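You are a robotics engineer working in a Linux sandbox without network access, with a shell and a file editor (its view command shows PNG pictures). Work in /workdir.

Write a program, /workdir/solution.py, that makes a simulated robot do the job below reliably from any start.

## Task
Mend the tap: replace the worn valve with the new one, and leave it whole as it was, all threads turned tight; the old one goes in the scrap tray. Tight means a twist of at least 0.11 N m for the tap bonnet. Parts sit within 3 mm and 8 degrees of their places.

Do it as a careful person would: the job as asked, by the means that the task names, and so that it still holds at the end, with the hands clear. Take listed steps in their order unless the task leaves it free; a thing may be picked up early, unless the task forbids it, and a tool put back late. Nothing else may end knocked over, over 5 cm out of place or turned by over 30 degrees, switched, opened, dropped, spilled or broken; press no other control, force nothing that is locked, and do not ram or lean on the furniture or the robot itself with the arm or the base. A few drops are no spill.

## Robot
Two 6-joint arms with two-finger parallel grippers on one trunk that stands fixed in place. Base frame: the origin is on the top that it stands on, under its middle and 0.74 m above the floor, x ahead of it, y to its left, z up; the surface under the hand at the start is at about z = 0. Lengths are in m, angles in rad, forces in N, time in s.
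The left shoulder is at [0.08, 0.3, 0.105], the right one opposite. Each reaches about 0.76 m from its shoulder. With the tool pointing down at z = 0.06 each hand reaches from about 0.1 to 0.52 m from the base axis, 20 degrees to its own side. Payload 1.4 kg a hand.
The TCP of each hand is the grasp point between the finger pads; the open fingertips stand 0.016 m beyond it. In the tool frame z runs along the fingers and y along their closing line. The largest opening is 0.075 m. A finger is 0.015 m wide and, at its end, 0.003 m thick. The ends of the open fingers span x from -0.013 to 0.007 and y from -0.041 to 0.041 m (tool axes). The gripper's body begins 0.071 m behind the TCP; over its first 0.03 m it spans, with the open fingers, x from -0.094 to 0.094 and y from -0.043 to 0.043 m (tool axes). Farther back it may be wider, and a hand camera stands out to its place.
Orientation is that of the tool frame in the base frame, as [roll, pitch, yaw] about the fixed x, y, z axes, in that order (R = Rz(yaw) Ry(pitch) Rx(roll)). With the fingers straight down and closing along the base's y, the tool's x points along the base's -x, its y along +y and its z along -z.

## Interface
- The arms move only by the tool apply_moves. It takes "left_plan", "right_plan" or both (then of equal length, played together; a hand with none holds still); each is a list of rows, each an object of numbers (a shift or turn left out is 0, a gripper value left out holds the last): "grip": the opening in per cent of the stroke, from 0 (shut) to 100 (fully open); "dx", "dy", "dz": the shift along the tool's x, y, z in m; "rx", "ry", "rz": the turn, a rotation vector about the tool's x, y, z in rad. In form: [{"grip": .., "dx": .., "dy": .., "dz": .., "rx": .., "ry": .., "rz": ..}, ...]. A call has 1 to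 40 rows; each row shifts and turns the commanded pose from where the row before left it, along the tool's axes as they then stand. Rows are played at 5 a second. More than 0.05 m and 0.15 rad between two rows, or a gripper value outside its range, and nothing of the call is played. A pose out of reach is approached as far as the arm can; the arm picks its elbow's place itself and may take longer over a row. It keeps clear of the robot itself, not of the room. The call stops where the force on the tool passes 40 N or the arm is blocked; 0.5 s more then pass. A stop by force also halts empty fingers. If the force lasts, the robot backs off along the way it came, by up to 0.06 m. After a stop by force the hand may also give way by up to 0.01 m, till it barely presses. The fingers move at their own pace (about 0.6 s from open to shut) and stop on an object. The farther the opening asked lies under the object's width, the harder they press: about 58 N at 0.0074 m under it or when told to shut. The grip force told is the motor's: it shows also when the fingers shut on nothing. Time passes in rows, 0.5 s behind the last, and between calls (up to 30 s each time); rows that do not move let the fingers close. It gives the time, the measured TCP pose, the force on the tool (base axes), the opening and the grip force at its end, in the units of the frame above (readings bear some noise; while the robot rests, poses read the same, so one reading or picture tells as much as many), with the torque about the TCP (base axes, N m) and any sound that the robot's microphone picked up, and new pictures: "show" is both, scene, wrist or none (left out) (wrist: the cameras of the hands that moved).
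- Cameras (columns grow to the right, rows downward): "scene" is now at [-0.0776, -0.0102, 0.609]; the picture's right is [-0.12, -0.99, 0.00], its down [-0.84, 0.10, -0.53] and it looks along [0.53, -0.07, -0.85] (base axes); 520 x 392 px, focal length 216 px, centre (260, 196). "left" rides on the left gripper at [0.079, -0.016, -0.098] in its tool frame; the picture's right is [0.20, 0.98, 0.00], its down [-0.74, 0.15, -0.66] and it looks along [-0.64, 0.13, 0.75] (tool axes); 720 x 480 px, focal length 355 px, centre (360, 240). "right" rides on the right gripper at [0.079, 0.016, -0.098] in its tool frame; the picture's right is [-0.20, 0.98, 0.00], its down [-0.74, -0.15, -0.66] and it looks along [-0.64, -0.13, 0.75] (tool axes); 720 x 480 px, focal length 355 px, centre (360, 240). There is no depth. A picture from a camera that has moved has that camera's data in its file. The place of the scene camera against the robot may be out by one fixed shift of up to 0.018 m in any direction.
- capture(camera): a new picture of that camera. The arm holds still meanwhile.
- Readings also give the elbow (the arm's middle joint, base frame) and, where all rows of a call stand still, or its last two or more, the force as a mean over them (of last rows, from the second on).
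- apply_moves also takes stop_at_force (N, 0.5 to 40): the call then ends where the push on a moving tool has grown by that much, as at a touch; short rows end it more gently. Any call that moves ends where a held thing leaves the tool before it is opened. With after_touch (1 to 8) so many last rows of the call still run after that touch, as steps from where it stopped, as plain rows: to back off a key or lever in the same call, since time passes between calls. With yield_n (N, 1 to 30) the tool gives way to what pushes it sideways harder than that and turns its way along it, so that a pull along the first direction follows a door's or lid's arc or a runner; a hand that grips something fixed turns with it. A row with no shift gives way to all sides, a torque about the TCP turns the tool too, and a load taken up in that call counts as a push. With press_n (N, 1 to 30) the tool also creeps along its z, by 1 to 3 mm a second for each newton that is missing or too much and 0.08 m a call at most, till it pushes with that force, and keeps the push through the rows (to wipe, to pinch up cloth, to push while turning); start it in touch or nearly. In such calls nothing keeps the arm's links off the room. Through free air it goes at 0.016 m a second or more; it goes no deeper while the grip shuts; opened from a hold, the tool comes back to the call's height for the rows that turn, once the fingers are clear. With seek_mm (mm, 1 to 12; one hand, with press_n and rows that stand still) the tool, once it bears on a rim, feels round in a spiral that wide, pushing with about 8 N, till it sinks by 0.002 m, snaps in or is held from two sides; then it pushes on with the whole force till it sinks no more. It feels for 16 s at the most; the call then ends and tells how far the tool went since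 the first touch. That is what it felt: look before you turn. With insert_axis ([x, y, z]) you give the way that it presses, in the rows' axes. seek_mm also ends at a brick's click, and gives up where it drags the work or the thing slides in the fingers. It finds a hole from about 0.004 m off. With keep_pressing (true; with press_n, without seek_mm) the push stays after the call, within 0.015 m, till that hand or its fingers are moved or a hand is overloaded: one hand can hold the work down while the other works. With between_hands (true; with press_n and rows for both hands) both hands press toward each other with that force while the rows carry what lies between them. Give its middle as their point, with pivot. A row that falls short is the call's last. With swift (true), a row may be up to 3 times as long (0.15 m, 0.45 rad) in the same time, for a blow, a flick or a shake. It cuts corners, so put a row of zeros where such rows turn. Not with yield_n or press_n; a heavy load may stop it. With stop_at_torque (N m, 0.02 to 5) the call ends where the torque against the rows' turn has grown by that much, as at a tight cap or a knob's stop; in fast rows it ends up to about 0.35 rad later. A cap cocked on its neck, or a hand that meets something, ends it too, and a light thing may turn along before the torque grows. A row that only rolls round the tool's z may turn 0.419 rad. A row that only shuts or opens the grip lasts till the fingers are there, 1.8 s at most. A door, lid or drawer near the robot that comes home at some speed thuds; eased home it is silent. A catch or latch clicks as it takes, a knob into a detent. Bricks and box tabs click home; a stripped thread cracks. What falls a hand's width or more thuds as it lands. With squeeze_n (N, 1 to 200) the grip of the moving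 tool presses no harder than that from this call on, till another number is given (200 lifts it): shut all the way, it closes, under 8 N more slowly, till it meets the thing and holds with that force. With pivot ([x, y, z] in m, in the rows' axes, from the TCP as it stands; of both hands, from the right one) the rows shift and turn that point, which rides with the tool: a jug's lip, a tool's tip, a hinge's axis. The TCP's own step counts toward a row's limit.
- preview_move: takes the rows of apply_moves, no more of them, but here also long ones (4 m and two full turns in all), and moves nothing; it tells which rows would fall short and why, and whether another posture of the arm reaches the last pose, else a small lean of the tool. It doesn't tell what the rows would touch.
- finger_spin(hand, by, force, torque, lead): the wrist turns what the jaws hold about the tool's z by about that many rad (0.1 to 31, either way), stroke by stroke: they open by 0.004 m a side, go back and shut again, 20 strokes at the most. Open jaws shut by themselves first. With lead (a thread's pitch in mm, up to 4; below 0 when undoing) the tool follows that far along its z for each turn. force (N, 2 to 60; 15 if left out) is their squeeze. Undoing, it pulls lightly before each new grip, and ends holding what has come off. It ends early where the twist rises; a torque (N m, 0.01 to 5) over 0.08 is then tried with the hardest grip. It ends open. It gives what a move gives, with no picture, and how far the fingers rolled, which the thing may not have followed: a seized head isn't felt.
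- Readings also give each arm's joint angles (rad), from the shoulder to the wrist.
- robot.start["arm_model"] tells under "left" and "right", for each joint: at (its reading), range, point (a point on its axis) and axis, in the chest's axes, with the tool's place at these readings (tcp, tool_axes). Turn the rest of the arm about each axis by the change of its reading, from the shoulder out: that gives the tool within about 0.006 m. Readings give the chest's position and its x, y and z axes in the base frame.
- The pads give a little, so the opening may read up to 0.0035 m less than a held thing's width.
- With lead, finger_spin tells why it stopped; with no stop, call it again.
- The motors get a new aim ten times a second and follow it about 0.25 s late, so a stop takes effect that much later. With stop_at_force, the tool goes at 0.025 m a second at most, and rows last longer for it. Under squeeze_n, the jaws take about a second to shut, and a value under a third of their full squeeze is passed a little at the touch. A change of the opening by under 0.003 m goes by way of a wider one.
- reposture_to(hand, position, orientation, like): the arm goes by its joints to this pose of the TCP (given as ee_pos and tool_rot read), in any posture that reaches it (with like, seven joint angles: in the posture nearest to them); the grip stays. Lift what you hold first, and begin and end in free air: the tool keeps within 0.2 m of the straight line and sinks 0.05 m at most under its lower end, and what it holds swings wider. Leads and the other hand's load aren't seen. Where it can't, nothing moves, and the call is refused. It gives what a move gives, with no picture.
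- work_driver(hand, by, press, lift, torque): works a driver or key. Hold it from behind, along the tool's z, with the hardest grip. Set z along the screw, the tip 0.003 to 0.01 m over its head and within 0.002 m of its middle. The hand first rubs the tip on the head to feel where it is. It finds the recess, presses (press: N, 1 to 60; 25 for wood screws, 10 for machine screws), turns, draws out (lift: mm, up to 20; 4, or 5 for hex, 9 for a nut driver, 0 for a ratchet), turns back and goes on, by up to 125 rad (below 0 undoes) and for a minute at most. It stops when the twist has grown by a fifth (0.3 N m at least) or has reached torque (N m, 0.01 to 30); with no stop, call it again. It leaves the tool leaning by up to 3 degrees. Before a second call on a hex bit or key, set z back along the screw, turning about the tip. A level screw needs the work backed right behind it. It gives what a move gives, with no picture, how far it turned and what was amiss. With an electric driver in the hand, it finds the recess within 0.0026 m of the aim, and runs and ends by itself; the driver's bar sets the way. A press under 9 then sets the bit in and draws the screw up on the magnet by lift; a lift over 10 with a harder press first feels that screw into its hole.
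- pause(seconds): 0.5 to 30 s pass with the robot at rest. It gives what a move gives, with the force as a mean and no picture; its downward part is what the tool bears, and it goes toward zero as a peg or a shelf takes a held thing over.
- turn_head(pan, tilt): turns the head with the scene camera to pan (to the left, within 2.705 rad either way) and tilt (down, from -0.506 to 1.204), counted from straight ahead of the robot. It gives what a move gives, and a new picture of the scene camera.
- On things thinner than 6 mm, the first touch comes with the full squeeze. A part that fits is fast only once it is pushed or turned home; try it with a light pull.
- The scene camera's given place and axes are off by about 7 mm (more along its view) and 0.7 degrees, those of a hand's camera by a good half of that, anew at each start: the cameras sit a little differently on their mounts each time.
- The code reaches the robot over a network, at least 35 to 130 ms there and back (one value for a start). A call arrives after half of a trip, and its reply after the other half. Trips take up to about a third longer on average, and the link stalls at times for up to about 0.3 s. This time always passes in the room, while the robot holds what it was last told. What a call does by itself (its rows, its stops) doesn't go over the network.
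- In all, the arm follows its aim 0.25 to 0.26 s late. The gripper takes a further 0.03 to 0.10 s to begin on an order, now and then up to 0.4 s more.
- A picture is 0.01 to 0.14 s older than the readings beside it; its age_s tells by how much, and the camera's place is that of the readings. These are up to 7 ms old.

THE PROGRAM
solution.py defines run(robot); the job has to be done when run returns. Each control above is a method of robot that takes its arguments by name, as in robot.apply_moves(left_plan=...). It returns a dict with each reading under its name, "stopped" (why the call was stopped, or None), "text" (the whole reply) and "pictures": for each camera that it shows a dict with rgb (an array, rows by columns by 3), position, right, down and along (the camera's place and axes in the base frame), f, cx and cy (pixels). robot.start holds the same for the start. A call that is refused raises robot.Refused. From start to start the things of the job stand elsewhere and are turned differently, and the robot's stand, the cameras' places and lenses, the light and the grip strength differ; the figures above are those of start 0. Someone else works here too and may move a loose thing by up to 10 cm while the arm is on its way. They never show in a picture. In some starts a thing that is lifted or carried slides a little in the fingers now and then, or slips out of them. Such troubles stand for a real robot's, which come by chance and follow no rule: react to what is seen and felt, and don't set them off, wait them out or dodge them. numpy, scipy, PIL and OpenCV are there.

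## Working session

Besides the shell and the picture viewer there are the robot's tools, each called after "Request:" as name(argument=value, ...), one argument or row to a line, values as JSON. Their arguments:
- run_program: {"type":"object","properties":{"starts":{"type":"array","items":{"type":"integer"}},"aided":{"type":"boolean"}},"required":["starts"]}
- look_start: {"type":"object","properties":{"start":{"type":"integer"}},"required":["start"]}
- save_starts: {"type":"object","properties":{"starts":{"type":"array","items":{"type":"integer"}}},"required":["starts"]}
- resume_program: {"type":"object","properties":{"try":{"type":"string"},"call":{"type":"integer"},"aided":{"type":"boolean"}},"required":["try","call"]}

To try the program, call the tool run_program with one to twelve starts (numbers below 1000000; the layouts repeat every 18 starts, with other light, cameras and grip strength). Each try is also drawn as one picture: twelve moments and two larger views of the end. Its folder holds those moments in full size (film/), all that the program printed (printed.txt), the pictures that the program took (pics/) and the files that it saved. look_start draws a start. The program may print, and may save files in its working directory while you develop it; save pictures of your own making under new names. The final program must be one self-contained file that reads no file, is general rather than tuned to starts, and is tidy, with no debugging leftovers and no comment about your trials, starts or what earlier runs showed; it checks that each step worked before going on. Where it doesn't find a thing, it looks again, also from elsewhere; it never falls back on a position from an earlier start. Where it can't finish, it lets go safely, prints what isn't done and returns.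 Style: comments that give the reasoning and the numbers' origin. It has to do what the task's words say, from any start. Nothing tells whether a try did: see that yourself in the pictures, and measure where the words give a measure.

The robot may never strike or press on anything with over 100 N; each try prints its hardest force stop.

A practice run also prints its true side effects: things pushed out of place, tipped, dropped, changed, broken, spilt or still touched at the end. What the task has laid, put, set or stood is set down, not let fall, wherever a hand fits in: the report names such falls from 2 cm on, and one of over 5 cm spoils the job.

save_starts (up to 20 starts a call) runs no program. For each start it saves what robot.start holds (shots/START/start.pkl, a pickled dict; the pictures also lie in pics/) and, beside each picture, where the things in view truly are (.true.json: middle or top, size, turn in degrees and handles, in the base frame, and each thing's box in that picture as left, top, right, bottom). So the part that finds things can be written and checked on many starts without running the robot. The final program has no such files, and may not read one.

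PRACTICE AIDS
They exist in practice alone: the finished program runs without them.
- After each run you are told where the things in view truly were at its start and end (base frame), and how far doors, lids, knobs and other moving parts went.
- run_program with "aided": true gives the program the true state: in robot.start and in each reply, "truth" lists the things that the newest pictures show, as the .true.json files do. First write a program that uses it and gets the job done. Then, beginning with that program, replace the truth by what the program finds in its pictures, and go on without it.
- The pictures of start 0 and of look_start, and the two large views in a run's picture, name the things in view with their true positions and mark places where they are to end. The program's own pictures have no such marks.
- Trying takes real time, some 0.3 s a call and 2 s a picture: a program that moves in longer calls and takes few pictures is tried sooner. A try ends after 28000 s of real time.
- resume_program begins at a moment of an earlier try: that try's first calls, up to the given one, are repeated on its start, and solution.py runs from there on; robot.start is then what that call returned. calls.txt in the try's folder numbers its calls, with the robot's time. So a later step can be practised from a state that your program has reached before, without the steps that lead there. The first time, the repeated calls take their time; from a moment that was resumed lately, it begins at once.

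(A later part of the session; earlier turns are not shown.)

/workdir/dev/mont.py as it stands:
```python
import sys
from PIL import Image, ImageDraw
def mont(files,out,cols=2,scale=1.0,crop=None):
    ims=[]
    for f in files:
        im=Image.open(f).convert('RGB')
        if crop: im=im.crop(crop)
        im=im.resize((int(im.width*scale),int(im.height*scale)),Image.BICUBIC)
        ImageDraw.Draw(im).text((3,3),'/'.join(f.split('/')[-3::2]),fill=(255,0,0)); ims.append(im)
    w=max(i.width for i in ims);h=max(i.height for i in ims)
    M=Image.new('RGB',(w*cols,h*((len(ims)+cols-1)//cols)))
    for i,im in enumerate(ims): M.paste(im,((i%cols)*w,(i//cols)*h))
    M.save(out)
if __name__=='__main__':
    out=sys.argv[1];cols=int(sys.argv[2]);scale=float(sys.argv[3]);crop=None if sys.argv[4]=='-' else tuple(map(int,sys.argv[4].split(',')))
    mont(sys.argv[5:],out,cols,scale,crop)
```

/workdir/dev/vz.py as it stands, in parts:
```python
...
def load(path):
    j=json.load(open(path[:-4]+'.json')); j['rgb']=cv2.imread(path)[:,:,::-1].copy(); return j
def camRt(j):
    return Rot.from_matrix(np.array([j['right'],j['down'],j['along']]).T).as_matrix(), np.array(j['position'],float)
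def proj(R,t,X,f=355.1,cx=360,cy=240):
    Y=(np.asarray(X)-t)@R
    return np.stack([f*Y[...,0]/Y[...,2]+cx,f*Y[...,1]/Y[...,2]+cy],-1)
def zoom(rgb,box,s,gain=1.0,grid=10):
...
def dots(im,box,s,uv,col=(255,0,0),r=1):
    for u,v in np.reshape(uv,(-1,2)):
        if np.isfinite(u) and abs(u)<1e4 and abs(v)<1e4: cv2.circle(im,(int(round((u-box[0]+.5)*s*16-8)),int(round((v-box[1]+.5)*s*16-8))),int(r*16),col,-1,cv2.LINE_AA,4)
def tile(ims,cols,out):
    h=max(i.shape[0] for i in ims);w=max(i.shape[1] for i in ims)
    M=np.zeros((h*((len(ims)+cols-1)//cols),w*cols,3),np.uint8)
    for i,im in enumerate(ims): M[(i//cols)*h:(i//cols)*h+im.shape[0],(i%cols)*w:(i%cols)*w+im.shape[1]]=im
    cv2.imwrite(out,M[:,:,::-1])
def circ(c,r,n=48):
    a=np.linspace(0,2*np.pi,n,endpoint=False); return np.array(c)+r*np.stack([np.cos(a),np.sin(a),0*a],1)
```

Request:
run_program(
  starts=[0,1,2,3,4,11],
  aided=true,
)

```text
start 0: the program ran to its end; ended at 40 s after 22 calls; force stops 0; side effects: none; picture: runs/008_start0/film.png
truly, at the start (base frame, m): new valve middle [0.359, -0.201, 0.024], turned 90.0 degrees; tap bonnet middle [0.246, -0.16, 0.104], turned -90.0 degrees; tap lever middle [0.233, -0.16, 0.12], turned -90.0 degrees; tap scrap top [0.143, -0.151, 0.004], turned -145.0 degrees; pulley frame middle [0.376, 0.36, 0.038], turned -90.0 degrees; cover plate middle [0.486, 0.36, 0.015], turned -90.0 degrees; cable guard middle [0.436, 0.16, 0.02], turned -90.0 degrees; rubber bumper middle [0.261, 0.325, 0.009], turned -90.0 degrees; star knob middle [0.261, 0.255, 0.009], turned -90.0 degrees; pulley wheel middle [0.346, 0.16, 0.01], turned -90.0 degrees; long spacer middle [0.261, 0.395, 0.02], turned -90.0 degrees; short spacer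 middle [0.256, 0.185, 0.005], turned -90.0 degrees; brass bush middle [0.256, 0.12, 0.014], turned -90.0 degrees; tap leaflet middle [0.543, -0.091, 0.133], turned -86.0 degrees; pulley leaflet middle [0.665, 0.36, 0.133], turned -90.0 degrees; yellow mailer left lid wing middle [0.364, -0.533, 0.002], turned to 0.0 degrees (shut 90.0, open 0.0)
truly, at the end (base frame, m): new valve middle [0.359, -0.201, 0.024], turned 90.0 degrees; tap bonnet middle [0.246, -0.16, 0.104], turned -90.0 degrees; tap lever middle [0.233, -0.16, 0.12], turned -90.0 degrees; tap scrap top [0.143, -0.151, 0.004], turned -145.0 degrees; pulley frame middle [0.376, 0.36, 0.038], turned -90.0 degrees; cover plate middle [0.486, 0.36, 0.015], turned -90.0 degrees; cable guard middle [0.436, 0.16, 0.02], turned -90.0 degrees; rubber bumper middle [0.261, 0.325, 0.009], turned -90.0 degrees; star knob middle [0.261, 0.255, 0.009], turned -90.0 degrees; pulley wheel middle [0.346, 0.16, 0.01], turned -90.0 degrees; brass bush middle [0.256, 0.12, 0.014], turned -90.0 degrees; long spacer middle [0.261, 0.395, 0.02], turned -90.0 degrees; scrap tray middle [0.143, -0.151, 0.013], turned -145.0 degrees; short spacer middle [0.256, 0.185, 0.005], turned -90.0 degrees; pulley leaflet middle [0.665, 0.36, 0.133], turned -90.0 degrees; pulley wheel middle [0.346, 0.56, 0.01], turned -90.0 degrees
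truly, parts that move: yellow mailer left lid wing turns from 90 (shut) to 0 (open) degrees: 0 at the start, 0 to 0 on the way, 0 at the end
3 -0.9] F=[-0.7, -0.8, -1.5] T=[-0.02, -0.02, 0.04] w=0.03 gf=0.1 stop=None []
[roll] t=14.3 p=[ 0.2446 -0.1603  0.1645] c-p=[1.4 0.3 0.5] re=[ 0.1 -0.2 -0.7] F=[-2.4, -0.8, -1.1] T=[0.03, -0.02, 0.01] w=0.015 gf=0.1 stop=None []
[roll] t=16.9 p=[ 0.2469 -0.158   0.1643] c-p=[-0.9 -2.   0.7] re=[ 0.2 -0.1 -0.6] F=[0.8, 1.4, 0.9] T=[0.02, -0.02, 0.02] w=0.0 gf=44.6 stop=None []
[roll] t=19.4 p=[ 0.2485 -0.1578  0.165 ] c-p=[-2.5 -2.2  0. ] re=[-0.   0.2 -0.8] F=[-0.2, 0.8, 0.7] T=[0.0, -0.01, 0.09] w=0.022 gf=0.1 stop=None []
[roll] t=21.8 p=[ 0.2434 -0.1612  0.1646] c-p=[2.6 1.2 0.4] re=[ 0.2 -0.3  0.7] F=[-0.4, -1.3, -1.6] T=[0.0, 0.0, -0.01] w=0.037 gf=0.0 stop=None []
[roll] t=24.2 p=[ 0.2453 -0.1615  0.1648] c-p=[0.7 1.5 0.2] re=[ 0.2 -0.2  0.7] F=[-1.7, -1.2, -0.7] T=[0.01, -0.01, -0.01] w=0.075 gf=0.2 stop=None []
[shift] t=25.3 p=[ 0.2693 -0.1432  0.1654] c-p=[ 0.7  1.2 -0.4] re=[ 0.1 -0.1  0.6] F=[-2.1, -2.3, -1.9] T=[-0.02, 0.0, 0.0] w=0.075 gf=0.0 stop=None []
[shift] t=26.5 p=[ 0.2323 -0.1708  0.1658] c-p=[-2.3 -1.2 -0.8] re=[ 0.1 -0.1  0.4] F=[0.8, 0.7, 1.7] T=[-0.02, 0.0, 0.0] w=0.075 gf=0.1 stop=None []
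[shift] t=27.6 p=[ 0.2436 -0.1624  0.165 ] c-p=[2.4 2.4 0. ] re=[ 0.3 -0.3  0.4] F=[-1.8, -0.6, -1.9] T=[0.02, 0.03, -0.04] w=0.075 gf=0.1 stop=None []
[shift] t=28.8 p=[ 0.2201 -0.1311  0.1647] c-p=[1.8 3.1 0.3] re=[ 0.2 -0.5  0. ] F=[-0.8, -1.3, -1.0] T=[-0.06, 0.04, 0.02] w=0.075 gf=0.0 stop=None []
[shift] t=30.0 p=[ 0.2441 -0.1591  0.1642] c-p=[ 1.9 -0.9  0.8] re=[ 0.4 -0.5  0. ] F=[0.3, 1.3, 0.2] T=[-0.01, 0.06, -0.02] w=0.075 gf=0.0 stop=None []
[shift] t=31.3 p=[ 0.2664 -0.1922  0.1639] c-p=[3.7 0.2 1.1] re=[ 0.4 -0.5  0. ] F=[-1.3, 0.4, -1.3] T=[-0.02, 0.04, -0.03] w=0.075 gf=0.0 stop=None []
[shift] t=32.5 p=[ 0.2464 -0.1612  0.1643] c-p=[-0.4  1.2  0.7] re=[ 0.3 -0.4  0. ] F=[0.2, 0.0, -0.2] T=[-0.03, 0.02, 0.01] w=0.075 gf=0.1 stop=None []
[tilt] t=34.0 p=[ 0.2467 -0.1604  0.1957] c-p=[-0.7  0.4 -0.7] re=[ 0.2 -0.4  0.2] F=[0.9, 1.2, 1.1] T=[-0.04, 0.03, 0.0] w=0.075 gf=0.1 stop=None []
[tilt] t=35.6 p=[ 0.2834 -0.1333  0.2428] c-p=[2.5 3.4 2.2] re=[ 0.5 -0.7  0.2] F=[-0.4, 0.7, -1.0] T=[-0.01, 0.02, -0.02] w=0.075 gf=0.1 stop=None []
[far] t=38.5 p=[ 0.2414 -0.0219  0.2039] c-p=[-1.4  1.9 -3.9] re=[-0.1  0.6 -0.1] F=[0.8, -0.6, 1.0] T=[-0.04, 0.03, -0.03] w=0.075 gf=0.1 stop=None []
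[far] t=40.1 p=[ 0.2407 -0.02    0.1259] c-p=[-0.7  0.  -5.9] re=[-0.6  0.5 -0.3] F=[0.0, 0.4, 0.5] T=[-0.01, 0.02, 0.03] w=0.075 gf=0.1 stop=None []

start 1: the program ran to its end; ended at 39 s after 22 calls; force stops 0; side effects: none; picture: runs/008_start1/film.png
truly, at the start (base frame, m): new valve middle [0.223, 0.001, 0.024], turned -145.0 degrees; tap bonnet middle [0.246, -0.21, 0.104], turned -90.0 degrees; tap lever middle [0.233, -0.21, 0.12], turned -90.0 degrees; tap scrap top [0.235, -0.337, 0.004], turned 98.0 degrees; pulley frame middle [0.376, 0.31, 0.038], turned -90.0 degrees; cover plate middle [0.486, 0.31, 0.015], turned -90.0 degrees; long spacer middle [0.261, 0.345, 0.02], turned -90.0 degrees; rubber bumper middle [0.261, 0.275, 0.009], turned -90.0 degrees; star knob middle [0.261, 0.205, 0.009], turned -90.0 degrees; scrap tray middle [0.235, -0.337, 0.013], turned 98.0 degrees; cable guard middle [0.436, 0.11, 0.02], turned -90.0 degrees; pulley wheel middle [0.346, 0.11, 0.01], turned -90.0 degrees; tap leaflet middle [0.581, -0.163, 0.133], turned -92.0 degrees; short spacer middle [0.256, 0.135, 0.005], turned -90.0 degrees; pulley wheel middle [0.346, 0.51, 0.01], turned -90.0 degrees; pulley leaflet middle [0.665, 0.31, 0.133], turned -90.0 degrees
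truly, at the end (base frame, m): new valve middle [0.223, 0.001, 0.024], turned -145.0 degrees; tap bonnet middle [0.246, -0.21, 0.104], turned -90.0 degrees; tap lever middle [0.233, -0.21, 0.12], turned -90.0 degrees; tap scrap top [0.235, -0.337, 0.004], turned 98.0 degrees; pulley frame middle [0.376, 0.31, 0.038], turned -90.0 degrees; cover plate middle [0.486, 0.31, 0.015], turned -90.0 degrees; brass bush middle [0.256, 0.07, 0.014], turned -90.0 degrees; long spacer middle [0.261, 0.345, 0.02], turned -90.0 degrees; rubber bumper middle [0.261, 0.275, 0.009], turned -90.0 degrees; star knob middle [0.261, 0.205, 0.009], turned -90.0 degrees; short spacer middle [0.256, 0.135, 0.005], turned -90.0 degrees; pulley wheel middle [0.346, 0.11, 0.01], turned -90.0 degrees; cable guard middle [0.436, 0.11, 0.02], turned -90.0 degrees; pulley wheel middle [0.346, 0.51, 0.01], turned -90.0 degrees; pulley leaflet middle [0.665, 0.31, 0.133], turned -90.0 degrees; scrap tray middle [0.235, -0.337, 0.013], turned 98.0 degrees
 -0.4, -1.3] T=[-0.05, 0.03, 0.01] w=0.0299 gf=0.1 stop=None []
[roll] t=13.9 p=[ 0.2428 -0.2121  0.1649] c-p=[3.2 2.1 0.1] re=[ 0.2 -0.2 -0.5] F=[-0.8, -0.9, -1.0] T=[-0.03, 0.0, 0.03] w=0.0151 gf=0.0 stop=None []
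[roll] t=16.3 p=[ 0.2467 -0.2102  0.1649] c-p=[-0.7  0.2  0.1] re=[ 0.2 -0.2 -0.7] F=[0.6, 0.5, 0.9] T=[0.0, 0.04, 0.04] w=0.0 gf=43.1 stop=None []
[roll] t=18.7 p=[ 0.2493 -0.2088  0.1655] c-p=[-3.3 -1.2 -0.5] re=[-0.   0.5 -0.6] F=[1.6, -0.1, 1.2] T=[0.01, -0.01, 0.05] w=0.022 gf=0.0 stop=None []
[roll] t=21.1 p=[ 0.2427 -0.2123  0.1639] c-p=[3.3 2.3 1.1] re=[ 0.1 -0.4  0.6] F=[-0.8, -1.3, -1.0] T=[0.0, 0.04, 0.02] w=0.0371 gf=0.0 stop=None []
[roll] t=23.5 p=[ 0.2439 -0.2122  0.1648] c-p=[2.1 2.2 0.2] re=[ 0.  -0.3  0.6] F=[-1.0, -0.8, -0.9] T=[-0.01, -0.01, -0.05] w=0.0749 gf=0.1 stop=None []
[shift] t=24.5 p=[ 0.2712 -0.1985  0.1644] c-p=[1.8 1.6 0.6] re=[ 0.  -0.2  0.4] F=[-2.0, -1.0, -1.3] T=[0.02, 0.0, 0.01] w=0.0749 gf=0.1 stop=None []
[shift] t=25.7 p=[ 0.2302 -0.2181  0.1644] c-p=[-2.2 -0.6  0.6] re=[ 0.1 -0.2  0.3] F=[0.0, 0.3, 0.5] T=[-0.02, 0.04, 0.02] w=0.0749 gf=0.1 stop=None []
[shift] t=26.7 p=[ 0.2428 -0.212   0.1646] c-p=[3.2 2.  0.4] re=[ 0.  -0.3  0.3] F=[-1.3, -0.2, -0.9] T=[-0.01, 0.02, -0.04] w=0.0749 gf=0.0 stop=None []
[shift] t=27.9 p=[ 0.2259 -0.1763  0.1647] c-p=[2.7 2.3 0.3] re=[ 0.  -0.3 -0.1] F=[-0.8, -1.2, -1.4] T=[0.02, 0.04, 0.01] w=0.0749 gf=0.1 stop=None []
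[shift] t=29.1 p=[ 0.2446 -0.2092  0.1646] c-p=[ 1.4 -0.8  0.4] re=[ 0.  -0.3 -0.1] F=[-0.3, 0.8, -0.3] T=[0.01, -0.01, 0.0] w=0.0749 gf=0.0 stop=None []
[shift] t=30.3 p=[ 0.2603 -0.2457  0.1653] c-p=[ 3.1 -0.3 -0.3] re=[ 0.  -0.1 -0.1] F=[-1.8, 0.9, -2.1] T=[-0.01, -0.01, -0.05] w=0.0749 gf=0.1 stop=None []
[shift] t=31.6 p=[ 0.2466 -0.2103  0.1654] c-p=[-0.6  0.3 -0.4] re=[-0.1 -0.  -0.1] F=[0.1, -0.2, 0.1] T=[-0.01, -0.02, 0.0] w=0.0749 gf=0.0 stop=None []
[tilt] t=33.0 p=[ 0.2464 -0.2101  0.1963] c-p=[-0.4  0.1 -1.3] re=[ 0.3 -0.5 -0. ] F=[1.0, 0.1, 0.6] T=[-0.02, 0.01, 0.05] w=0.0749 gf=0.0 stop=None []
[tilt] t=34.4 p=[ 0.2872 -0.191   0.2429] c-p=[3.8 2.8 2.1] re=[ 0.3 -0.7  0. ] F=[0.3, -1.2, 0.5] T=[-0.05, 0.03, 0.0] w=0.0749 gf=0.0 stop=None []
[far] t=37.0 p=[ 0.2386 -0.0243  0.201 ] c-p=[ 1.4  4.3 -1. ] re=[0.3 0.4 0. ] F=[-1.8, -0.9, -1.7] T=[0.0, -0.01, 0.01] w=0.0749 gf=0.0 stop=None []
[far] t=38.6 p=[ 0.2407 -0.0198  0.1249] c-p=[-0.7 -0.2 -4.9] re=[-0.7  0.1 -0.1] F=[-0.5, -0.6, -0.2] T=[-0.02, -0.02, 0.02] w=0.0749 gf=0.1 stop=None []

start 2: the program ran to its end; ended at 33 s after 20 calls; force stops 0; side effects: none; picture: runs/008_start2/film.png
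truly, at the start (base frame, m): new valve middle [0.163, -0.059, 0.024], turned -69.0 degrees; tap bonnet middle [0.146, -0.16, 0.104], turned -90.0 degrees; tap lever middle [0.133, -0.16, 0.12], turned -90.0 degrees; tap scrap top [0.235, -0.293, 0.004], turned -76.0 degrees; cover plate middle [0.386, 0.36, 0.015], turned -90.0 degrees; pulley frame middle [0.276, 0.36, 0.038], turned -90.0 degrees; pulley leaflet middle [0.565, 0.36, 0.133], turned -90.0 degrees; cable guard middle [0.336, 0.16, 0.02], turned -90.0 degrees; scrap tray middle [0.235, -0.293, 0.013], turned -76.0 degrees; tap leaflet middle [0.497, -0.109, 0.133], turned -80.0 degrees; pulley wheel middle [0.246, 0.16, 0.01], turned -90.0 degrees; rubber bumper middle [0.161, 0.325, 0.009], turned -90.0 degrees; star knob middle [0.161, 0.255, 0.009], turned -90.0 degrees; short spacer middle [0.156, 0.185, 0.005], turned -90.0 degrees; yellow mailer left lid wing middle [0.264, -0.533, 0.002], turned to 0.0 degrees (shut 90.0, open 0.0); brass bush middle [0.156, 0.12, 0.014], turned -90.0 degrees
truly, at the end (base frame, m): new valve middle [0.163, -0.059, 0.024], turned -69.0 degrees; tap bonnet middle [0.146, -0.16, 0.104], turned -90.0 degrees; tap lever middle [0.133, -0.16, 0.12], turned -90.0 degrees; tap scrap top [0.235, -0.293, 0.004], turned -76.0 degrees; cover plate middle [0.386, 0.36, 0.015], turned -90.0 degrees; pulley frame middle [0.276, 0.36, 0.038], turned -90.0 degrees; pulley leaflet middle [0.565, 0.36, 0.133], turned -90.0 degrees; cable guard middle [0.336, 0.16, 0.02], turned -90.0 degrees; brass bush middle [0.156, 0.12, 0.014], turned -90.0 degrees; pulley wheel middle [0.246, 0.16, 0.01], turned -90.0 degrees; short spacer middle [0.156, 0.185, 0.005], turned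 -90.0 degrees; rubber bumper middle [0.161, 0.325, 0.009], turned -90.0 degrees; star knob middle [0.161, 0.255, 0.009], turned -90.0 degrees; tap leaflet middle [0.497, -0.109, 0.133], turned -80.0 degrees; scrap tray middle [0.235, -0.293, 0.013], turned -76.0 degrees
truly, parts that move: yellow mailer left lid wing turns from 90 (shut) to 0 (open) degrees: 0 at the start, 0 to 0 on the way, 0 at the end; yellow mailer left inner wall turns from 90 (shut) to 0 (open) degrees: 0 at the start, 0 to 0 on the way, 0 at the end
roll] t=8.8 p=[ 0.1473 -0.1588  0.1647] c-p=[-1.3 -1.2  0.3] re=[-0.2  0.2  0.6] F=[0.6, 0.7, 0.8] T=[-0.02, 0.03, -0.05] w=0.0299 gf=0.0 stop=None []
[roll] t=11.2 p=[ 0.1445 -0.1631  0.1633] c-p=[1.5 3.1 1.7] re=[ 0.5 -0.1 -0.7] F=[-0.8, -1.1, -1.0] T=[0.01, 0.02, 0.03] w=0.015 gf=0.1 stop=None []
[roll] t=13.6 p=[ 0.1474 -0.1583  0.1649] c-p=[-1.4 -1.7  0.1] re=[-0.1  0.2 -0.6] F=[0.8, 1.3, 1.0] T=[0.02, 0.01, -0.02] w=0.0 gf=43.0 stop=None []
UNREACH roll [ 0.146 -0.16   0.165] [ 0.7562 -0.3779  1.9699  1.5495  1.5707  1.3364]
[roll] t=15.0 p=[ 0.1474 -0.1585  0.1649] c-p=[-1.4 -1.5  0.1] re=[-0.1  0.2 -0.6] F=[0.7, 1.0, 1.3] T=[0.04, 0.01, 0.0] w=0.0381 gf=0.2 stop=None []
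[roll] t=17.4 p=[ 0.1448 -0.1625  0.1643] c-p=[1.2 2.5 0.7] re=[ 0.3 -0.2  0.8] F=[0.4, -0.7, -1.5] T=[-0.01, 0.02, 0.0] w=0.075 gf=0.1 stop=None []
[shift] t=18.4 p=[ 0.1588 -0.1386  0.164 ] c-p=[2.9 4.2 1. ] re=[ 0.3 -0.1  0.5] F=[-0.3, -1.8, -1.6] T=[-0.03, -0.01, -0.01] w=0.075 gf=0.0 stop=None []
[shift] t=19.6 p=[ 0.1375 -0.1736  0.1652] c-p=[-2.  -3.4 -0.2] re=[-0.4  0.2  0.2] F=[0.7, 1.0, 0.6] T=[0.02, -0.03, -0.04] w=0.075 gf=0.2 stop=None []
[shift] t=20.6 p=[ 0.1436 -0.1626  0.1642] c-p=[2.4 2.6 0.8] re=[ 0.3 -0.2  0.2] F=[0.0, -1.3, -1.5] T=[-0.04, 0.03, 0.0] w=0.075 gf=0.0 stop=None []
[shift] t=21.8 p=[ 0.1114 -0.1435  0.1641] c-p=[0.5 4.4 0.9] re=[ 0.4 -0.2 -0. ] F=[0.4, -2.1, -1.5] T=[0.02, 0.02, -0.01] w=0.075 gf=0.0 stop=None []
[shift] t=23.0 p=[ 0.1441 -0.1596  0.1644] c-p=[ 1.9 -0.4  0.6] re=[ 0.4 -0.2  0.2] F=[0.0, 0.3, 0.2] T=[-0.02, 0.02, -0.02] w=0.075 gf=0.1 stop=None []
[shift] t=24.2 p=[ 0.1774 -0.184   0.1641] c-p=[2.7 3.1 0.9] re=[ 0.5 -0.2  0.1] F=[-1.4, 0.6, -1.9] T=[-0.01, 0.0, -0.06] w=0.075 gf=0.1 stop=None []
[shift] t=25.4 p=[ 0.1473 -0.1616  0.1646] c-p=[-1.3  1.6  0.4] re=[ 0.3 -0.1  0. ] F=[1.2, -0.5, 0.1] T=[0.01, 0.01, 0.0] w=0.075 gf=0.1 stop=None []
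[tilt] t=26.8 p=[ 0.1457 -0.1607  0.1962] c-p=[ 0.3  0.7 -1.2] re=[ 0.3 -0.3 -0.2] F=[0.4, -1.3, 1.5] T=[0.0, 0.02, 0.03] w=0.075 gf=0.2 stop=None []
[tilt] t=28.2 p=[ 0.1708 -0.1202  0.2421] c-p=[1.4 2.8 2.9] re=[ 0.6 -0.5 -0.1] F=[-1.3, 0.8, 0.2] T=[-0.03, 0.0, 0.01] w=0.075 gf=0.0 stop=None []
[far] t=31.7 p=[ 0.2385 -0.0222  0.2009] c-p=[ 1.5  2.2 -0.9] re=[ 0.1  0.7 -0.5] F=[-1.2, -1.7, 0.0] T=[-0.01, -0.02, 0.01] w=0.075 gf=0.0 stop=None []
[far] t=33.2 p=[ 0.2414 -0.02    0.1245] c-p=[-1.4  0.  -4.5] re=[-0.7  0.4 -0.4] F=[0.0, -0.1, 2.1] T=[-0.03, 0.0, 0.02] w=0.075 gf=0.1 stop=None []

start 3: the program ran to its end; ended at 39 s after 22 calls; force stops 0; side effects: none; picture: runs/008_start3/film.png
truly, at the start (base frame, m): new valve middle [0.171, -0.144, 0.024], turned -166.0 degrees; tap bonnet middle [0.246, -0.16, 0.104], turned -90.0 degrees; tap lever middle [0.233, -0.16, 0.12], turned -90.0 degrees; tap scrap top [0.213, 0.002, 0.004], turned -61.0 degrees; pulley frame middle [0.376, 0.36, 0.038], turned -90.0 degrees; cover plate middle [0.486, 0.36, 0.015], turned -90.0 degrees; cable guard middle [0.436, 0.16, 0.02], turned -90.0 degrees; rubber bumper middle [0.261, 0.325, 0.009], turned -90.0 degrees; star knob middle [0.261, 0.255, 0.009], turned -90.0 degrees; pulley wheel middle [0.346, 0.16, 0.01], turned -90.0 degrees; tap leaflet middle [0.509, -0.141, 0.133], turned -75.0 degrees; long spacer middle [0.261, 0.395, 0.02], turned -90.0 degrees; short spacer middle [0.256, 0.185, 0.005], turned -90.0 degrees; brass bush middle [0.256, 0.12, 0.014], turned -90.0 degrees; yellow mailer left lid wing middle [0.364, -0.533, 0.002], turned to 0.0 degrees (shut 90.0, open 0.0); pulley leaflet middle [0.665, 0.36, 0.133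], turned -90.0 degrees
truly, at the end (base frame, m): new valve middle [0.171, -0.144, 0.024], turned -166.0 degrees; tap bonnet middle [0.246, -0.16, 0.104], turned -90.0 degrees; tap lever middle [0.233, -0.16, 0.12], turned -90.0 degrees; tap scrap top [0.213, 0.002, 0.004], turned -61.0 degrees; scrap tray middle [0.213, 0.002, 0.013], turned -61.0 degrees; pulley frame middle [0.376, 0.36, 0.038], turned -90.0 degrees; cover plate middle [0.486, 0.36, 0.015], turned -90.0 degrees; brass bush middle [0.256, 0.12, 0.014], turned -90.0 degrees; cable guard middle [0.436, 0.16, 0.02], turned -90.0 degrees; rubber bumper middle [0.261, 0.325, 0.009], turned -90.0 degrees; star knob middle [0.261, 0.255, 0.009], turned -90.0 degrees; pulley wheel middle [0.346, 0.16, 0.01], turned -90.0 degrees; long spacer middle [0.261, 0.395, 0.02], turned -90.0 degrees; short spacer middle [0.256, 0.185, 0.005], turned -90.0 degrees; pulley leaflet middle [0.665, 0.36, 0.133], turned -90.0 degrees; tap leaflet middle [0.509, -0.141, 0.133], turned -75.0 degrees
truly, parts that move: yellow mailer left lid wing turns from 90 (shut) to 0 (open) degrees: 0 at the start, 0 to 0 on the way, 0 at the end; yellow mailer left inner wall turns from 90 (shut) to 0 (open) degrees: 0 at the start, 0 to 0 on the way, 0 at the end
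=[-1.4, 0.2, -0.4] T=[-0.03, 0.02, 0.02] w=0.0299 gf=0.0 stop=None []
[roll] t=14.0 p=[ 0.2433 -0.1607  0.1645] c-p=[2.7 0.7 0.5] re=[ 0.2 -0.1 -0.9] F=[-0.4, -0.1, -1.7] T=[0.01, -0.01, 0.01] w=0.0151 gf=0.1 stop=None []
[roll] t=16.4 p=[ 0.247  -0.1578  0.165 ] c-p=[-1.  -2.2  0. ] re=[ 0.1 -0.  -0.6] F=[0.5, 1.3, 1.3] T=[0.01, 0.0, 0.0] w=0.0 gf=44.8 stop=None []
[roll] t=18.8 p=[ 0.2498 -0.1576  0.1653] c-p=[-3.8 -2.4 -0.3] re=[-0.   0.2 -0.6] F=[-0.2, 1.6, 0.8] T=[-0.05, -0.02, 0.03] w=0.022 gf=0.1 stop=None []
[roll] t=21.2 p=[ 0.2431 -0.1626  0.1646] c-p=[2.9 2.6 0.4] re=[ 0.2 -0.3  0.5] F=[-0.8, -1.2, -0.6] T=[0.03, 0.0, 0.0] w=0.0371 gf=0.0 stop=None []
[roll] t=23.6 p=[ 0.2458 -0.1609  0.1649] c-p=[0.2 0.9 0.1] re=[ 0.2 -0.2  0.3] F=[-0.9, -1.4, -0.9] T=[0.0, -0.03, 0.0] w=0.0749 gf=0.0 stop=None []
[shift] t=24.6 p=[ 0.2694 -0.1425  0.1635] c-p=[0.6 0.5 1.5] re=[ 0.1 -0.2  0.3] F=[-1.4, -1.9, -0.6] T=[0.04, 0.0, 0.0] w=0.0749 gf=0.2 stop=None []
[shift] t=25.8 p=[ 0.2325 -0.172   0.163 ] c-p=[-2.5 -0.   2. ] re=[ 0.2 -0.2  0.2] F=[1.5, 0.1, 1.0] T=[0.02, 0.0, 0.02] w=0.0749 gf=0.0 stop=None []
[shift] t=26.8 p=[ 0.2447 -0.1623  0.165 ] c-p=[1.3 2.3 0. ] re=[-0.  -0.   0.2] F=[-1.9, -1.4, -1.4] T=[-0.01, 0.01, -0.02] w=0.0749 gf=0.0 stop=None []
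[shift] t=27.9 p=[ 0.2221 -0.1309  0.1648] c-p=[-0.2  2.9  0.2] re=[-0.1 -0.1 -0. ] F=[0.2, -1.3, -0.2] T=[-0.05, 0.02, 0.01] w=0.0749 gf=0.1 stop=None []
[shift] t=29.1 p=[ 0.2469 -0.1581  0.1647] c-p=[-0.9 -1.9  0.3] re=[ 0.1 -0.1  0.2] F=[0.5, 1.1, -0.3] T=[-0.02, -0.02, -0.04] w=0.0749 gf=0.0 stop=None []
[shift] t=30.3 p=[ 0.2695 -0.1907  0.1645] c-p=[ 0.6 -1.3  0.5] re=[ 0.2 -0.1  0.3] F=[-0.3, 0.5, -0.3] T=[-0.01, -0.01, -0.01] w=0.0749 gf=0.0 stop=None []
[shift] t=31.5 p=[ 0.2484 -0.16    0.1644] c-p=[-2.4  0.   0.6] re=[ 0.1 -0.1 -0. ] F=[0.9, 0.7, 0.5] T=[0.0, 0.01, 0.0] w=0.0749 gf=0.0 stop=None []
[tilt] t=32.9 p=[ 0.2465 -0.1604  0.1966] c-p=[-0.5  0.4 -1.6] re=[ 0.1 -0.7 -0.2] F=[1.2, 1.1, 1.1] T=[0.02, 0.03, 0.03] w=0.0749 gf=0.0 stop=None []
[tilt] t=34.3 p=[ 0.2826 -0.1324  0.2442] c-p=[3.3 2.5 0.8] re=[ 0.1 -0.8 -0.2] F=[-0.9, -2.1, -2.1] T=[0.04, 0.01, 0.0] w=0.0749 gf=0.0 stop=None []
[far] t=37.1 p=[ 0.2423 -0.0225  0.2053] c-p=[-2.3  2.5 -5.3] re=[-0.3  0.7 -0.2] F=[0.3, -0.8, 1.3] T=[-0.06, -0.02, 0.03] w=0.0749 gf=0.0 stop=None []
[far] t=38.6 p=[ 0.241  -0.0205  0.1265] c-p=[-1.   0.5 -6.5] re=[-0.5  0.4 -0.4] F=[-0.4, -0.6, 0.1] T=[0.01, 0.05, 0.01] w=0.0749 gf=0.1 stop=None []

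start 4: the program ran to its end; ended at 40 s after 22 calls; force stops 0; side effects: none; picture: runs/008_start4/film.png
truly, at the start (base frame, m): new valve middle [0.329, 0.025, 0.024], turned 118.0 degrees; tap bonnet middle [0.196, -0.16, 0.104], turned -90.0 degrees; tap lever middle [0.183, -0.16, 0.12], turned -90.0 degrees; tap scrap top [0.297, -0.262, 0.004], turned 146.0 degrees; cover plate middle [0.436, 0.36, 0.015], turned -90.0 degrees; pulley frame middle [0.326, 0.36, 0.038], turned -90.0 degrees; scrap tray middle [0.297, -0.262, 0.013], turned 146.0 degrees; cable guard middle [0.386, 0.16, 0.02], turned -90.0 degrees; pulley wheel middle [0.296, 0.16, 0.01], turned -90.0 degrees; rubber bumper middle [0.211, 0.325, 0.009], turned -90.0 degrees; star knob middle [0.211, 0.255, 0.009], turned -90.0 degrees; pulley leaflet middle [0.615, 0.36, 0.133], turned -90.0 degrees; tap leaflet middle [0.557, -0.125, 0.133], turned -110.0 degrees; short spacer middle [0.206, 0.185, 0.005], turned -90.0 degrees; brass bush middle [0.206, 0.12, 0.014], turned -90.0 degrees; pulley wheel middle [0.296, 0.56, 0.01], turned -90.0 degrees
truly, at the end (base frame, m): new valve middle [0.329, 0.025, 0.024], turned 118.0 degrees; tap bonnet middle [0.196, -0.16, 0.104], turned -90.0 degrees; tap lever middle [0.183, -0.16, 0.12], turned -90.0 degrees; tap scrap top [0.297, -0.262, 0.004], turned 146.0 degrees; cover plate middle [0.436, 0.36, 0.015], turned -90.0 degrees; pulley frame middle [0.326, 0.36, 0.038], turned -90.0 degrees; cable guard middle [0.386, 0.16, 0.02], turned -90.0 degrees; brass bush middle [0.206, 0.12, 0.014], turned -90.0 degrees; pulley wheel middle [0.296, 0.16, 0.01], turned -90.0 degrees; rubber bumper middle [0.211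, 0.325, 0.009], turned -90.0 degrees; star knob middle [0.211, 0.255, 0.009], turned -90.0 degrees; pulley leaflet middle [0.615, 0.36, 0.133], turned -90.0 degrees; short spacer middle [0.206, 0.185, 0.005], turned -90.0 degrees; scrap tray middle [0.297, -0.262, 0.013], turned 146.0 degrees; pulley wheel middle [0.296, 0.56, 0.01], turned -90.0 degrees; tap leaflet middle [0.557, -0.125, 0.133], turned -110.0 degrees
truly, parts that move: yellow mailer left inner wall turns from 90 (shut) to 0 (open) degrees: 0 at the start, 0 to 0 on the way, 0 at the end
 -0.7] F=[-0.4, -1.0, -0.8] T=[0.02, 0.02, 0.01] w=0.03 gf=0.0 stop=None []
[roll] t=14.4 p=[ 0.1928 -0.1626  0.1646] c-p=[3.2 2.6 0.4] re=[ 0.4 -0.3 -0.7] F=[-1.3, -1.0, -0.9] T=[0.01, 0.03, 0.02] w=0.015 gf=0.1 stop=None []
[roll] t=16.8 p=[ 0.1977 -0.1582  0.1656] c-p=[-1.7 -1.8 -0.6] re=[-0.   0.2 -0.6] F=[0.3, 0.8, 0.5] T=[0.03, -0.02, 0.04] w=0.0 gf=45.7 stop=None []
[roll] t=19.3 p=[ 0.1987 -0.157   0.1656] c-p=[-2.7 -3.  -0.6] re=[-0.1  0.3 -0.5] F=[0.7, 0.9, 0.5] T=[0.03, -0.04, 0.03] w=0.022 gf=0.0 stop=None []
[roll] t=21.7 p=[ 0.1933 -0.1634  0.1639] c-p=[2.7 3.4 1.1] re=[ 0.4 -0.3  0.7] F=[-1.2, -1.1, -1.3] T=[-0.03, 0.0, -0.01] w=0.037 gf=0.1 stop=None []
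[roll] t=24.1 p=[ 0.1951 -0.1629  0.164 ] c-p=[0.9 2.9 1. ] re=[ 0.4 -0.4  0.6] F=[-0.6, -0.1, -1.3] T=[-0.02, -0.02, 0.0] w=0.075 gf=0.1 stop=None []
[shift] t=25.3 p=[ 0.2139 -0.1412  0.165 ] c-p=[3.  2.7 0. ] re=[ 0.2 -0.2  0.4] F=[-1.4, -1.9, -1.0] T=[-0.01, -0.01, -0.04] w=0.075 gf=0.1 stop=None []
[shift] t=26.6 p=[ 0.1849 -0.1711  0.1652] c-p=[-2.8 -3.2 -0.2] re=[-0.3  0.3  0. ] F=[1.1, -0.4, 0.2] T=[0.04, -0.06, 0.0] w=0.075 gf=0.1 stop=None []
[shift] t=27.6 p=[ 0.1937 -0.162   0.1644] c-p=[2.3 2.  0.6] re=[ 0.3 -0.4  0.1] F=[-1.0, -1.1, -0.5] T=[-0.01, 0.02, -0.02] w=0.075 gf=0.1 stop=None []
[shift] t=28.8 p=[ 0.1665 -0.1369  0.164 ] c-p=[0.8 4.8 1. ] re=[ 0.4 -0.5 -0.2] F=[-0.6, -1.4, -0.8] T=[-0.01, 0.0, 0.0] w=0.075 gf=0.2 stop=None []
[shift] t=30.0 p=[ 0.1952 -0.1601  0.1638] c-p=[0.8 0.1 1.2] re=[ 0.5 -0.5  0.1] F=[-0.6, -0.2, -0.6] T=[0.02, -0.01, -0.03] w=0.075 gf=0.1 stop=None []
[shift] t=31.3 p=[ 0.2225 -0.1897  0.1635] c-p=[2.2 1.8 1.5] re=[ 0.5 -0.5  0.1] F=[0.2, -0.9, -0.7] T=[-0.01, 0.01, -0.02] w=0.075 gf=0.0 stop=None []
[shift] t=32.5 p=[ 0.1968 -0.1617  0.1645] c-p=[-0.8  1.7  0.5] re=[ 0.3 -0.3 -0.2] F=[0.6, -0.7, 0.9] T=[0.05, -0.02, 0.04] w=0.075 gf=0.1 stop=None []
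[tilt] t=33.9 p=[ 0.1967 -0.1601  0.1965] c-p=[-0.7  0.1 -1.5] re=[ 0.2 -0.3  0. ] F=[1.1, 0.9, 1.8] T=[-0.02, 0.0, -0.01] w=0.075 gf=0.0 stop=None []
[tilt] t=35.4 p=[ 0.2267 -0.1277  0.2421] c-p=[4.1 3.6 2.9] re=[ 0.5 -0.9  0.1] F=[-0.8, -0.5, -0.8] T=[-0.02, 0.04, 0.01] w=0.075 gf=0.0 stop=None []
[far] t=38.6 p=[ 0.2388 -0.0245  0.1987] c-p=[1.2 4.5 1.3] re=[ 0.8  0.1 -0.2] F=[-1.8, -1.1, -1.8] T=[-0.04, 0.02, -0.05] w=0.075 gf=0.1 stop=None []
[far] t=40.2 p=[ 0.2398 -0.0212  0.1248] c-p=[ 0.2  1.2 -4.8] re=[-0.4  0.5 -0.1] F=[0.9, -0.4, 0.6] T=[-0.03, 0.03, 0.04] w=0.075 gf=0.1 stop=None []

start 11: the program ran to its end; ended at 33 s after 20 calls; force stops 0; side effects: none; picture: runs/008_start11/film.png
truly, at the start (base frame, m): new valve middle [0.158, -0.116, 0.024], turned -93.0 degrees; tap bonnet middle [0.196, -0.21, 0.104], turned -90.0 degrees; tap lever middle [0.183, -0.21, 0.12], turned -90.0 degrees; tap scrap top [0.226, -0.356, 0.004], turned 85.0 degrees; cover plate middle [0.436, 0.31, 0.015], turned -90.0 degrees; pulley frame middle [0.326, 0.31, 0.038], turned -90.0 degrees; scrap tray middle [0.226, -0.356, 0.013], turned 85.0 degrees; tap leaflet middle [0.444, -0.166, 0.133], turned -85.0 degrees; cable guard middle [0.386, 0.11, 0.02], turned -90.0 degrees; pulley leaflet middle [0.615, 0.31, 0.133], turned -90.0 degrees; long spacer middle [0.211, 0.345, 0.02], turned -90.0 degrees; rubber bumper middle [0.211, 0.275, 0.009], turned -90.0 degrees; star knob middle [0.211, 0.205, 0.009], turned -90.0 degrees; pulley wheel middle [0.296, 0.11, 0.01], turned -90.0 degrees; short spacer middle [0.206, 0.135, 0.005], turned -90.0 degrees; yellow mailer left inner wall middle [0.141, -0.503, 0.002], turned to 0.0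 degrees (shut 90.0, open 0.0)
truly, at the end (base frame, m): new valve middle [0.158, -0.116, 0.024], turned -93.0 degrees; tap bonnet middle [0.196, -0.21, 0.104], turned -90.0 degrees; tap lever middle [0.183, -0.21, 0.12], turned -90.0 degrees; tap scrap top [0.226, -0.356, 0.004], turned 85.0 degrees; cover plate middle [0.436, 0.31, 0.015], turned -90.0 degrees; pulley frame middle [0.326, 0.31, 0.038], turned -90.0 degrees; brass bush middle [0.206, 0.07, 0.014], turned -90.0 degrees; pulley wheel middle [0.296, 0.11, 0.01], turned -90.0 degrees; short spacer middle [0.206, 0.135, 0.005], turned -90.0 degrees; cable guard middle [0.386, 0.11, 0.02], turned -90.0 degrees; pulley leaflet middle [0.615, 0.31, 0.133], turned -90.0 degrees; long spacer middle [0.211, 0.345, 0.02], turned -90.0 degrees; rubber bumper middle [0.211, 0.275, 0.009], turned -90.0 degrees; star knob middle [0.211, 0.205, 0.009], turned -90.0 degrees; tap leaflet middle [0.444, -0.166, 0.133], turned -85.0 degrees; scrap tray middle [0.226, -0.356, 0.013], turned 85.0 degrees
truly, parts that move: yellow mailer left inner wall turns from 90 (shut) to 0 (open) degrees: 0 at the start, 0 to 0 on the way, 0 at the end
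oll] t=8.3 p=[ 0.1981 -0.2089  0.1657] c-p=[-2.1 -1.1 -0.7] re=[-0.1  0.2  0.3] F=[0.6, 1.2, 0.7] T=[0.0, -0.02, 0.01] w=0.03 gf=0.0 stop=None []
[roll] t=10.7 p=[ 0.1941 -0.2113  0.1634] c-p=[1.9 1.3 1.6] re=[ 0.5 -0.6 -0.4] F=[-0.7, 0.8, -0.6] T=[-0.04, 0.02, 0.03] w=0.015 gf=0.0 stop=None []
[roll] t=13.1 p=[ 0.1991 -0.2085  0.1657] c-p=[-3.1 -1.5 -0.7] re=[-0.1  0.3 -0.7] F=[1.2, 0.9, 0.5] T=[0.02, -0.02, 0.02] w=0.0 gf=40.0 stop=None []
UNREACH roll [ 0.196 -0.21   0.165] [ 0.3181 -0.3818  1.9717  1.5517  1.5708  1.3335]
[roll] t=14.7 p=[ 0.1986 -0.2086  0.1656] c-p=[-2.6 -1.4 -0.6] re=[-0.   0.3 -0.4] F=[0.6, 0.6, 1.0] T=[-0.01, 0.01, 0.02] w=0.0379 gf=0.0 stop=None []
[roll] t=17.1 p=[ 0.1936 -0.2118  0.1645] c-p=[2.4 1.8 0.5] re=[ 0.1 -0.4  0.4] F=[-0.8, -0.7, -0.1] T=[-0.02, 0.02, -0.01] w=0.075 gf=0.1 stop=None []
[shift] t=18.2 p=[ 0.2178 -0.1953  0.1642] c-p=[3.2 1.9 0.8] re=[ 0.2 -0.5  0.5] F=[-1.8, -0.6, -0.9] T=[-0.01, 0.0, -0.04] w=0.075 gf=0.1 stop=None []
[shift] t=19.4 p=[ 0.1816 -0.2194  0.1652] c-p=[-2.3 -1.6 -0.2] re=[-0.4  0.4 -0.1] F=[0.5, 0.0, 1.1] T=[0.01, -0.01, 0.04] w=0.075 gf=0.0 stop=None []
[shift] t=20.4 p=[ 0.1916 -0.2112  0.1643] c-p=[4.4 1.2 0.7] re=[ 0.2 -0.5  0. ] F=[-0.7, -1.8, -1.5] T=[0.06, -0.01, 0.01] w=0.075 gf=0.2 stop=None []
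[shift] t=21.7 p=[ 0.1706 -0.1798  0.1644] c-p=[3.3 3.2 0.6] re=[ 0.1 -0.6 -0.1] F=[0.4, -1.8, -1.4] T=[0.0, 0.03, 0.0] w=0.075 gf=0.1 stop=None []
[shift] t=22.9 p=[ 0.1957 -0.2078  0.1652] c-p=[ 0.3 -2.2 -0.2] re=[-0.1 -0.1  0.1] F=[-0.1, 1.8, 0.1] T=[-0.03, -0.01, -0.01] w=0.075 gf=0.0 stop=None []
[shift] t=24.1 p=[ 0.2168 -0.2436  0.1647] c-p=[1.3 0.2 0.3] re=[ 0.2 -0.1  0.1] F=[0.0, 0.2, 1.0] T=[0.0, 0.0, -0.01] w=0.075 gf=0.1 stop=None []
[shift] t=25.3 p=[ 0.1973 -0.2107  0.1652] c-p=[-1.3  0.7 -0.2] re=[-0.1  0.  -0.1] F=[0.8, 0.3, 0.8] T=[0.0, -0.02, 0.03] w=0.075 gf=0.1 stop=None []
[tilt] t=26.8 p=[ 0.1949 -0.2098  0.195 ] c-p=[ 1.1 -0.2  0. ] re=[ 0.2 -0.6 -0.2] F=[0.3, -0.3, 0.4] T=[-0.04, 0.01, 0.04] w=0.075 gf=0.0 stop=None []
[tilt] t=28.2 p=[ 0.2336 -0.1843  0.2425] c-p=[4.1 1.9 2.5] re=[ 0.2 -0.9  0. ] F=[-0.2, 0.0, -0.2] T=[-0.05, 0.06, -0.07] w=0.075 gf=0.1 stop=None []
[far] t=31.0 p=[ 0.2378 -0.0256  0.2003] c-p=[ 2.2  5.6 -0.3] re=[ 0.8 -0.1  0. ] F=[-0.4, -0.5, -1.2] T=[-0.03, 0.01, 0.03] w=0.075 gf=0.1 stop=None []
[far] t=32.6 p=[ 0.2406 -0.0201  0.1254] c-p=[-0.6  0.1 -5.4] re=[-0.5  0.4 -0.1] F=[-0.5, 0.1, -0.7] T=[0.03, -0.02, 0.0] w=0.075 gf=0.0 stop=None []
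```

```bash
cd /workdir
cat > /tmp/t.py <<'EOF'
import sys; sys.path.insert(0,'/workdir/dev')
from vz import *
obs={'bFL':{'008':(425.5,53),'014':(393,17),'016':(342,8),'011':(422,43)},
'bFR':{'008':(294.5,84),'009':(310,40)},
'bBL':{'014':(463,100),'016':(459,18)},
'bBR':{'009':(265,129),'010':(252,37)},
'sFL':{'008':(414,70),'014':(393,39),'016':(354,25)},
'sFR':{'008':(309,93),'009':(315,60),'010':(353,28)},
'sBL':{'008':(420,124),'014':(430,83),'016':(414,30)},
'sBR':{'009':(290,108),'010':(296,44)},
'wL':{'008':(436,203),'009':(366,238),'014':(465,157),'016':(460,78),'010':(297,213)},
'wR':{'008':(319,222),'009':(260,185),'014':(370,230),'016':(429,204),'010':(246,96)}}
del obs['bFL']['011']
for k,o in obs.items():
    A=np.zeros((3,3));b=np.zeros(3)
    for n,uv in o.items():
        R,t=camRt(json.load(open(f'/workdir/runs/003_start0/pics/{n}_right.json')))
        t=t+R@np.array([0,0.002,0.003])*0
        d=R@np.array([(uv[0]-360)/355.1,(uv[1]-240)/355.1,1]);d/=np.linalg.norm(d)
        M=np.eye(3)-np.outer(d,d);A+=M;b+=M@t
    print(k,(np.linalg.solve(A,b)-[.246,-.16,0])*1000)
ims=[]
import glob
for s in [0,1,2,3,4,11]:
    fs=sorted(glob.glob(f'/workdir/runs/008_start{s}/pics/*right.png'))
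    c=[t for t in json.load(open(f'/workdir/shots/{s}/pics/000_scene.true.json'))['things'] if t['name']=='tap bonnet'][0]['centre']
    for f in [fs[2],fs[4]]:
        j=load(f); R,t=camRt(j)
        box=(240,0,500,230); im=zoom(j['rgb'],box,1.7,grid=0)
        dots(im,box,1.7,proj(R,t,circ([c[0],c[1],.128],.0145)))
        dots(im,box,1.7,proj(R,t,circ([c[0],c[1],.084],.0185)))
        ims.append(im)
tile(ims,4,'/tmp/a.png')
EOF
python3 /tmp/t.py
```

```text
bFL [-9.932  45.9271 -4.1015]
bFR [ -8.667  -43.1663  -5.0978]
bBL [61.358  46.714  -1.5268]
bBR [ 63.0127 -42.5407  -7.5646]
sFL [-1.7339 37.833  -2.2823]
sFR [ -1.1138 -34.7062  -2.839 ]
sBL [35.2374 38.1588 -0.6414]
sBR [ 35.3664 -34.2822   0.1669]
wL [46.7175 35.5102 82.7349]
wR [ 47.3457 -33.1266  82.452 ]
```

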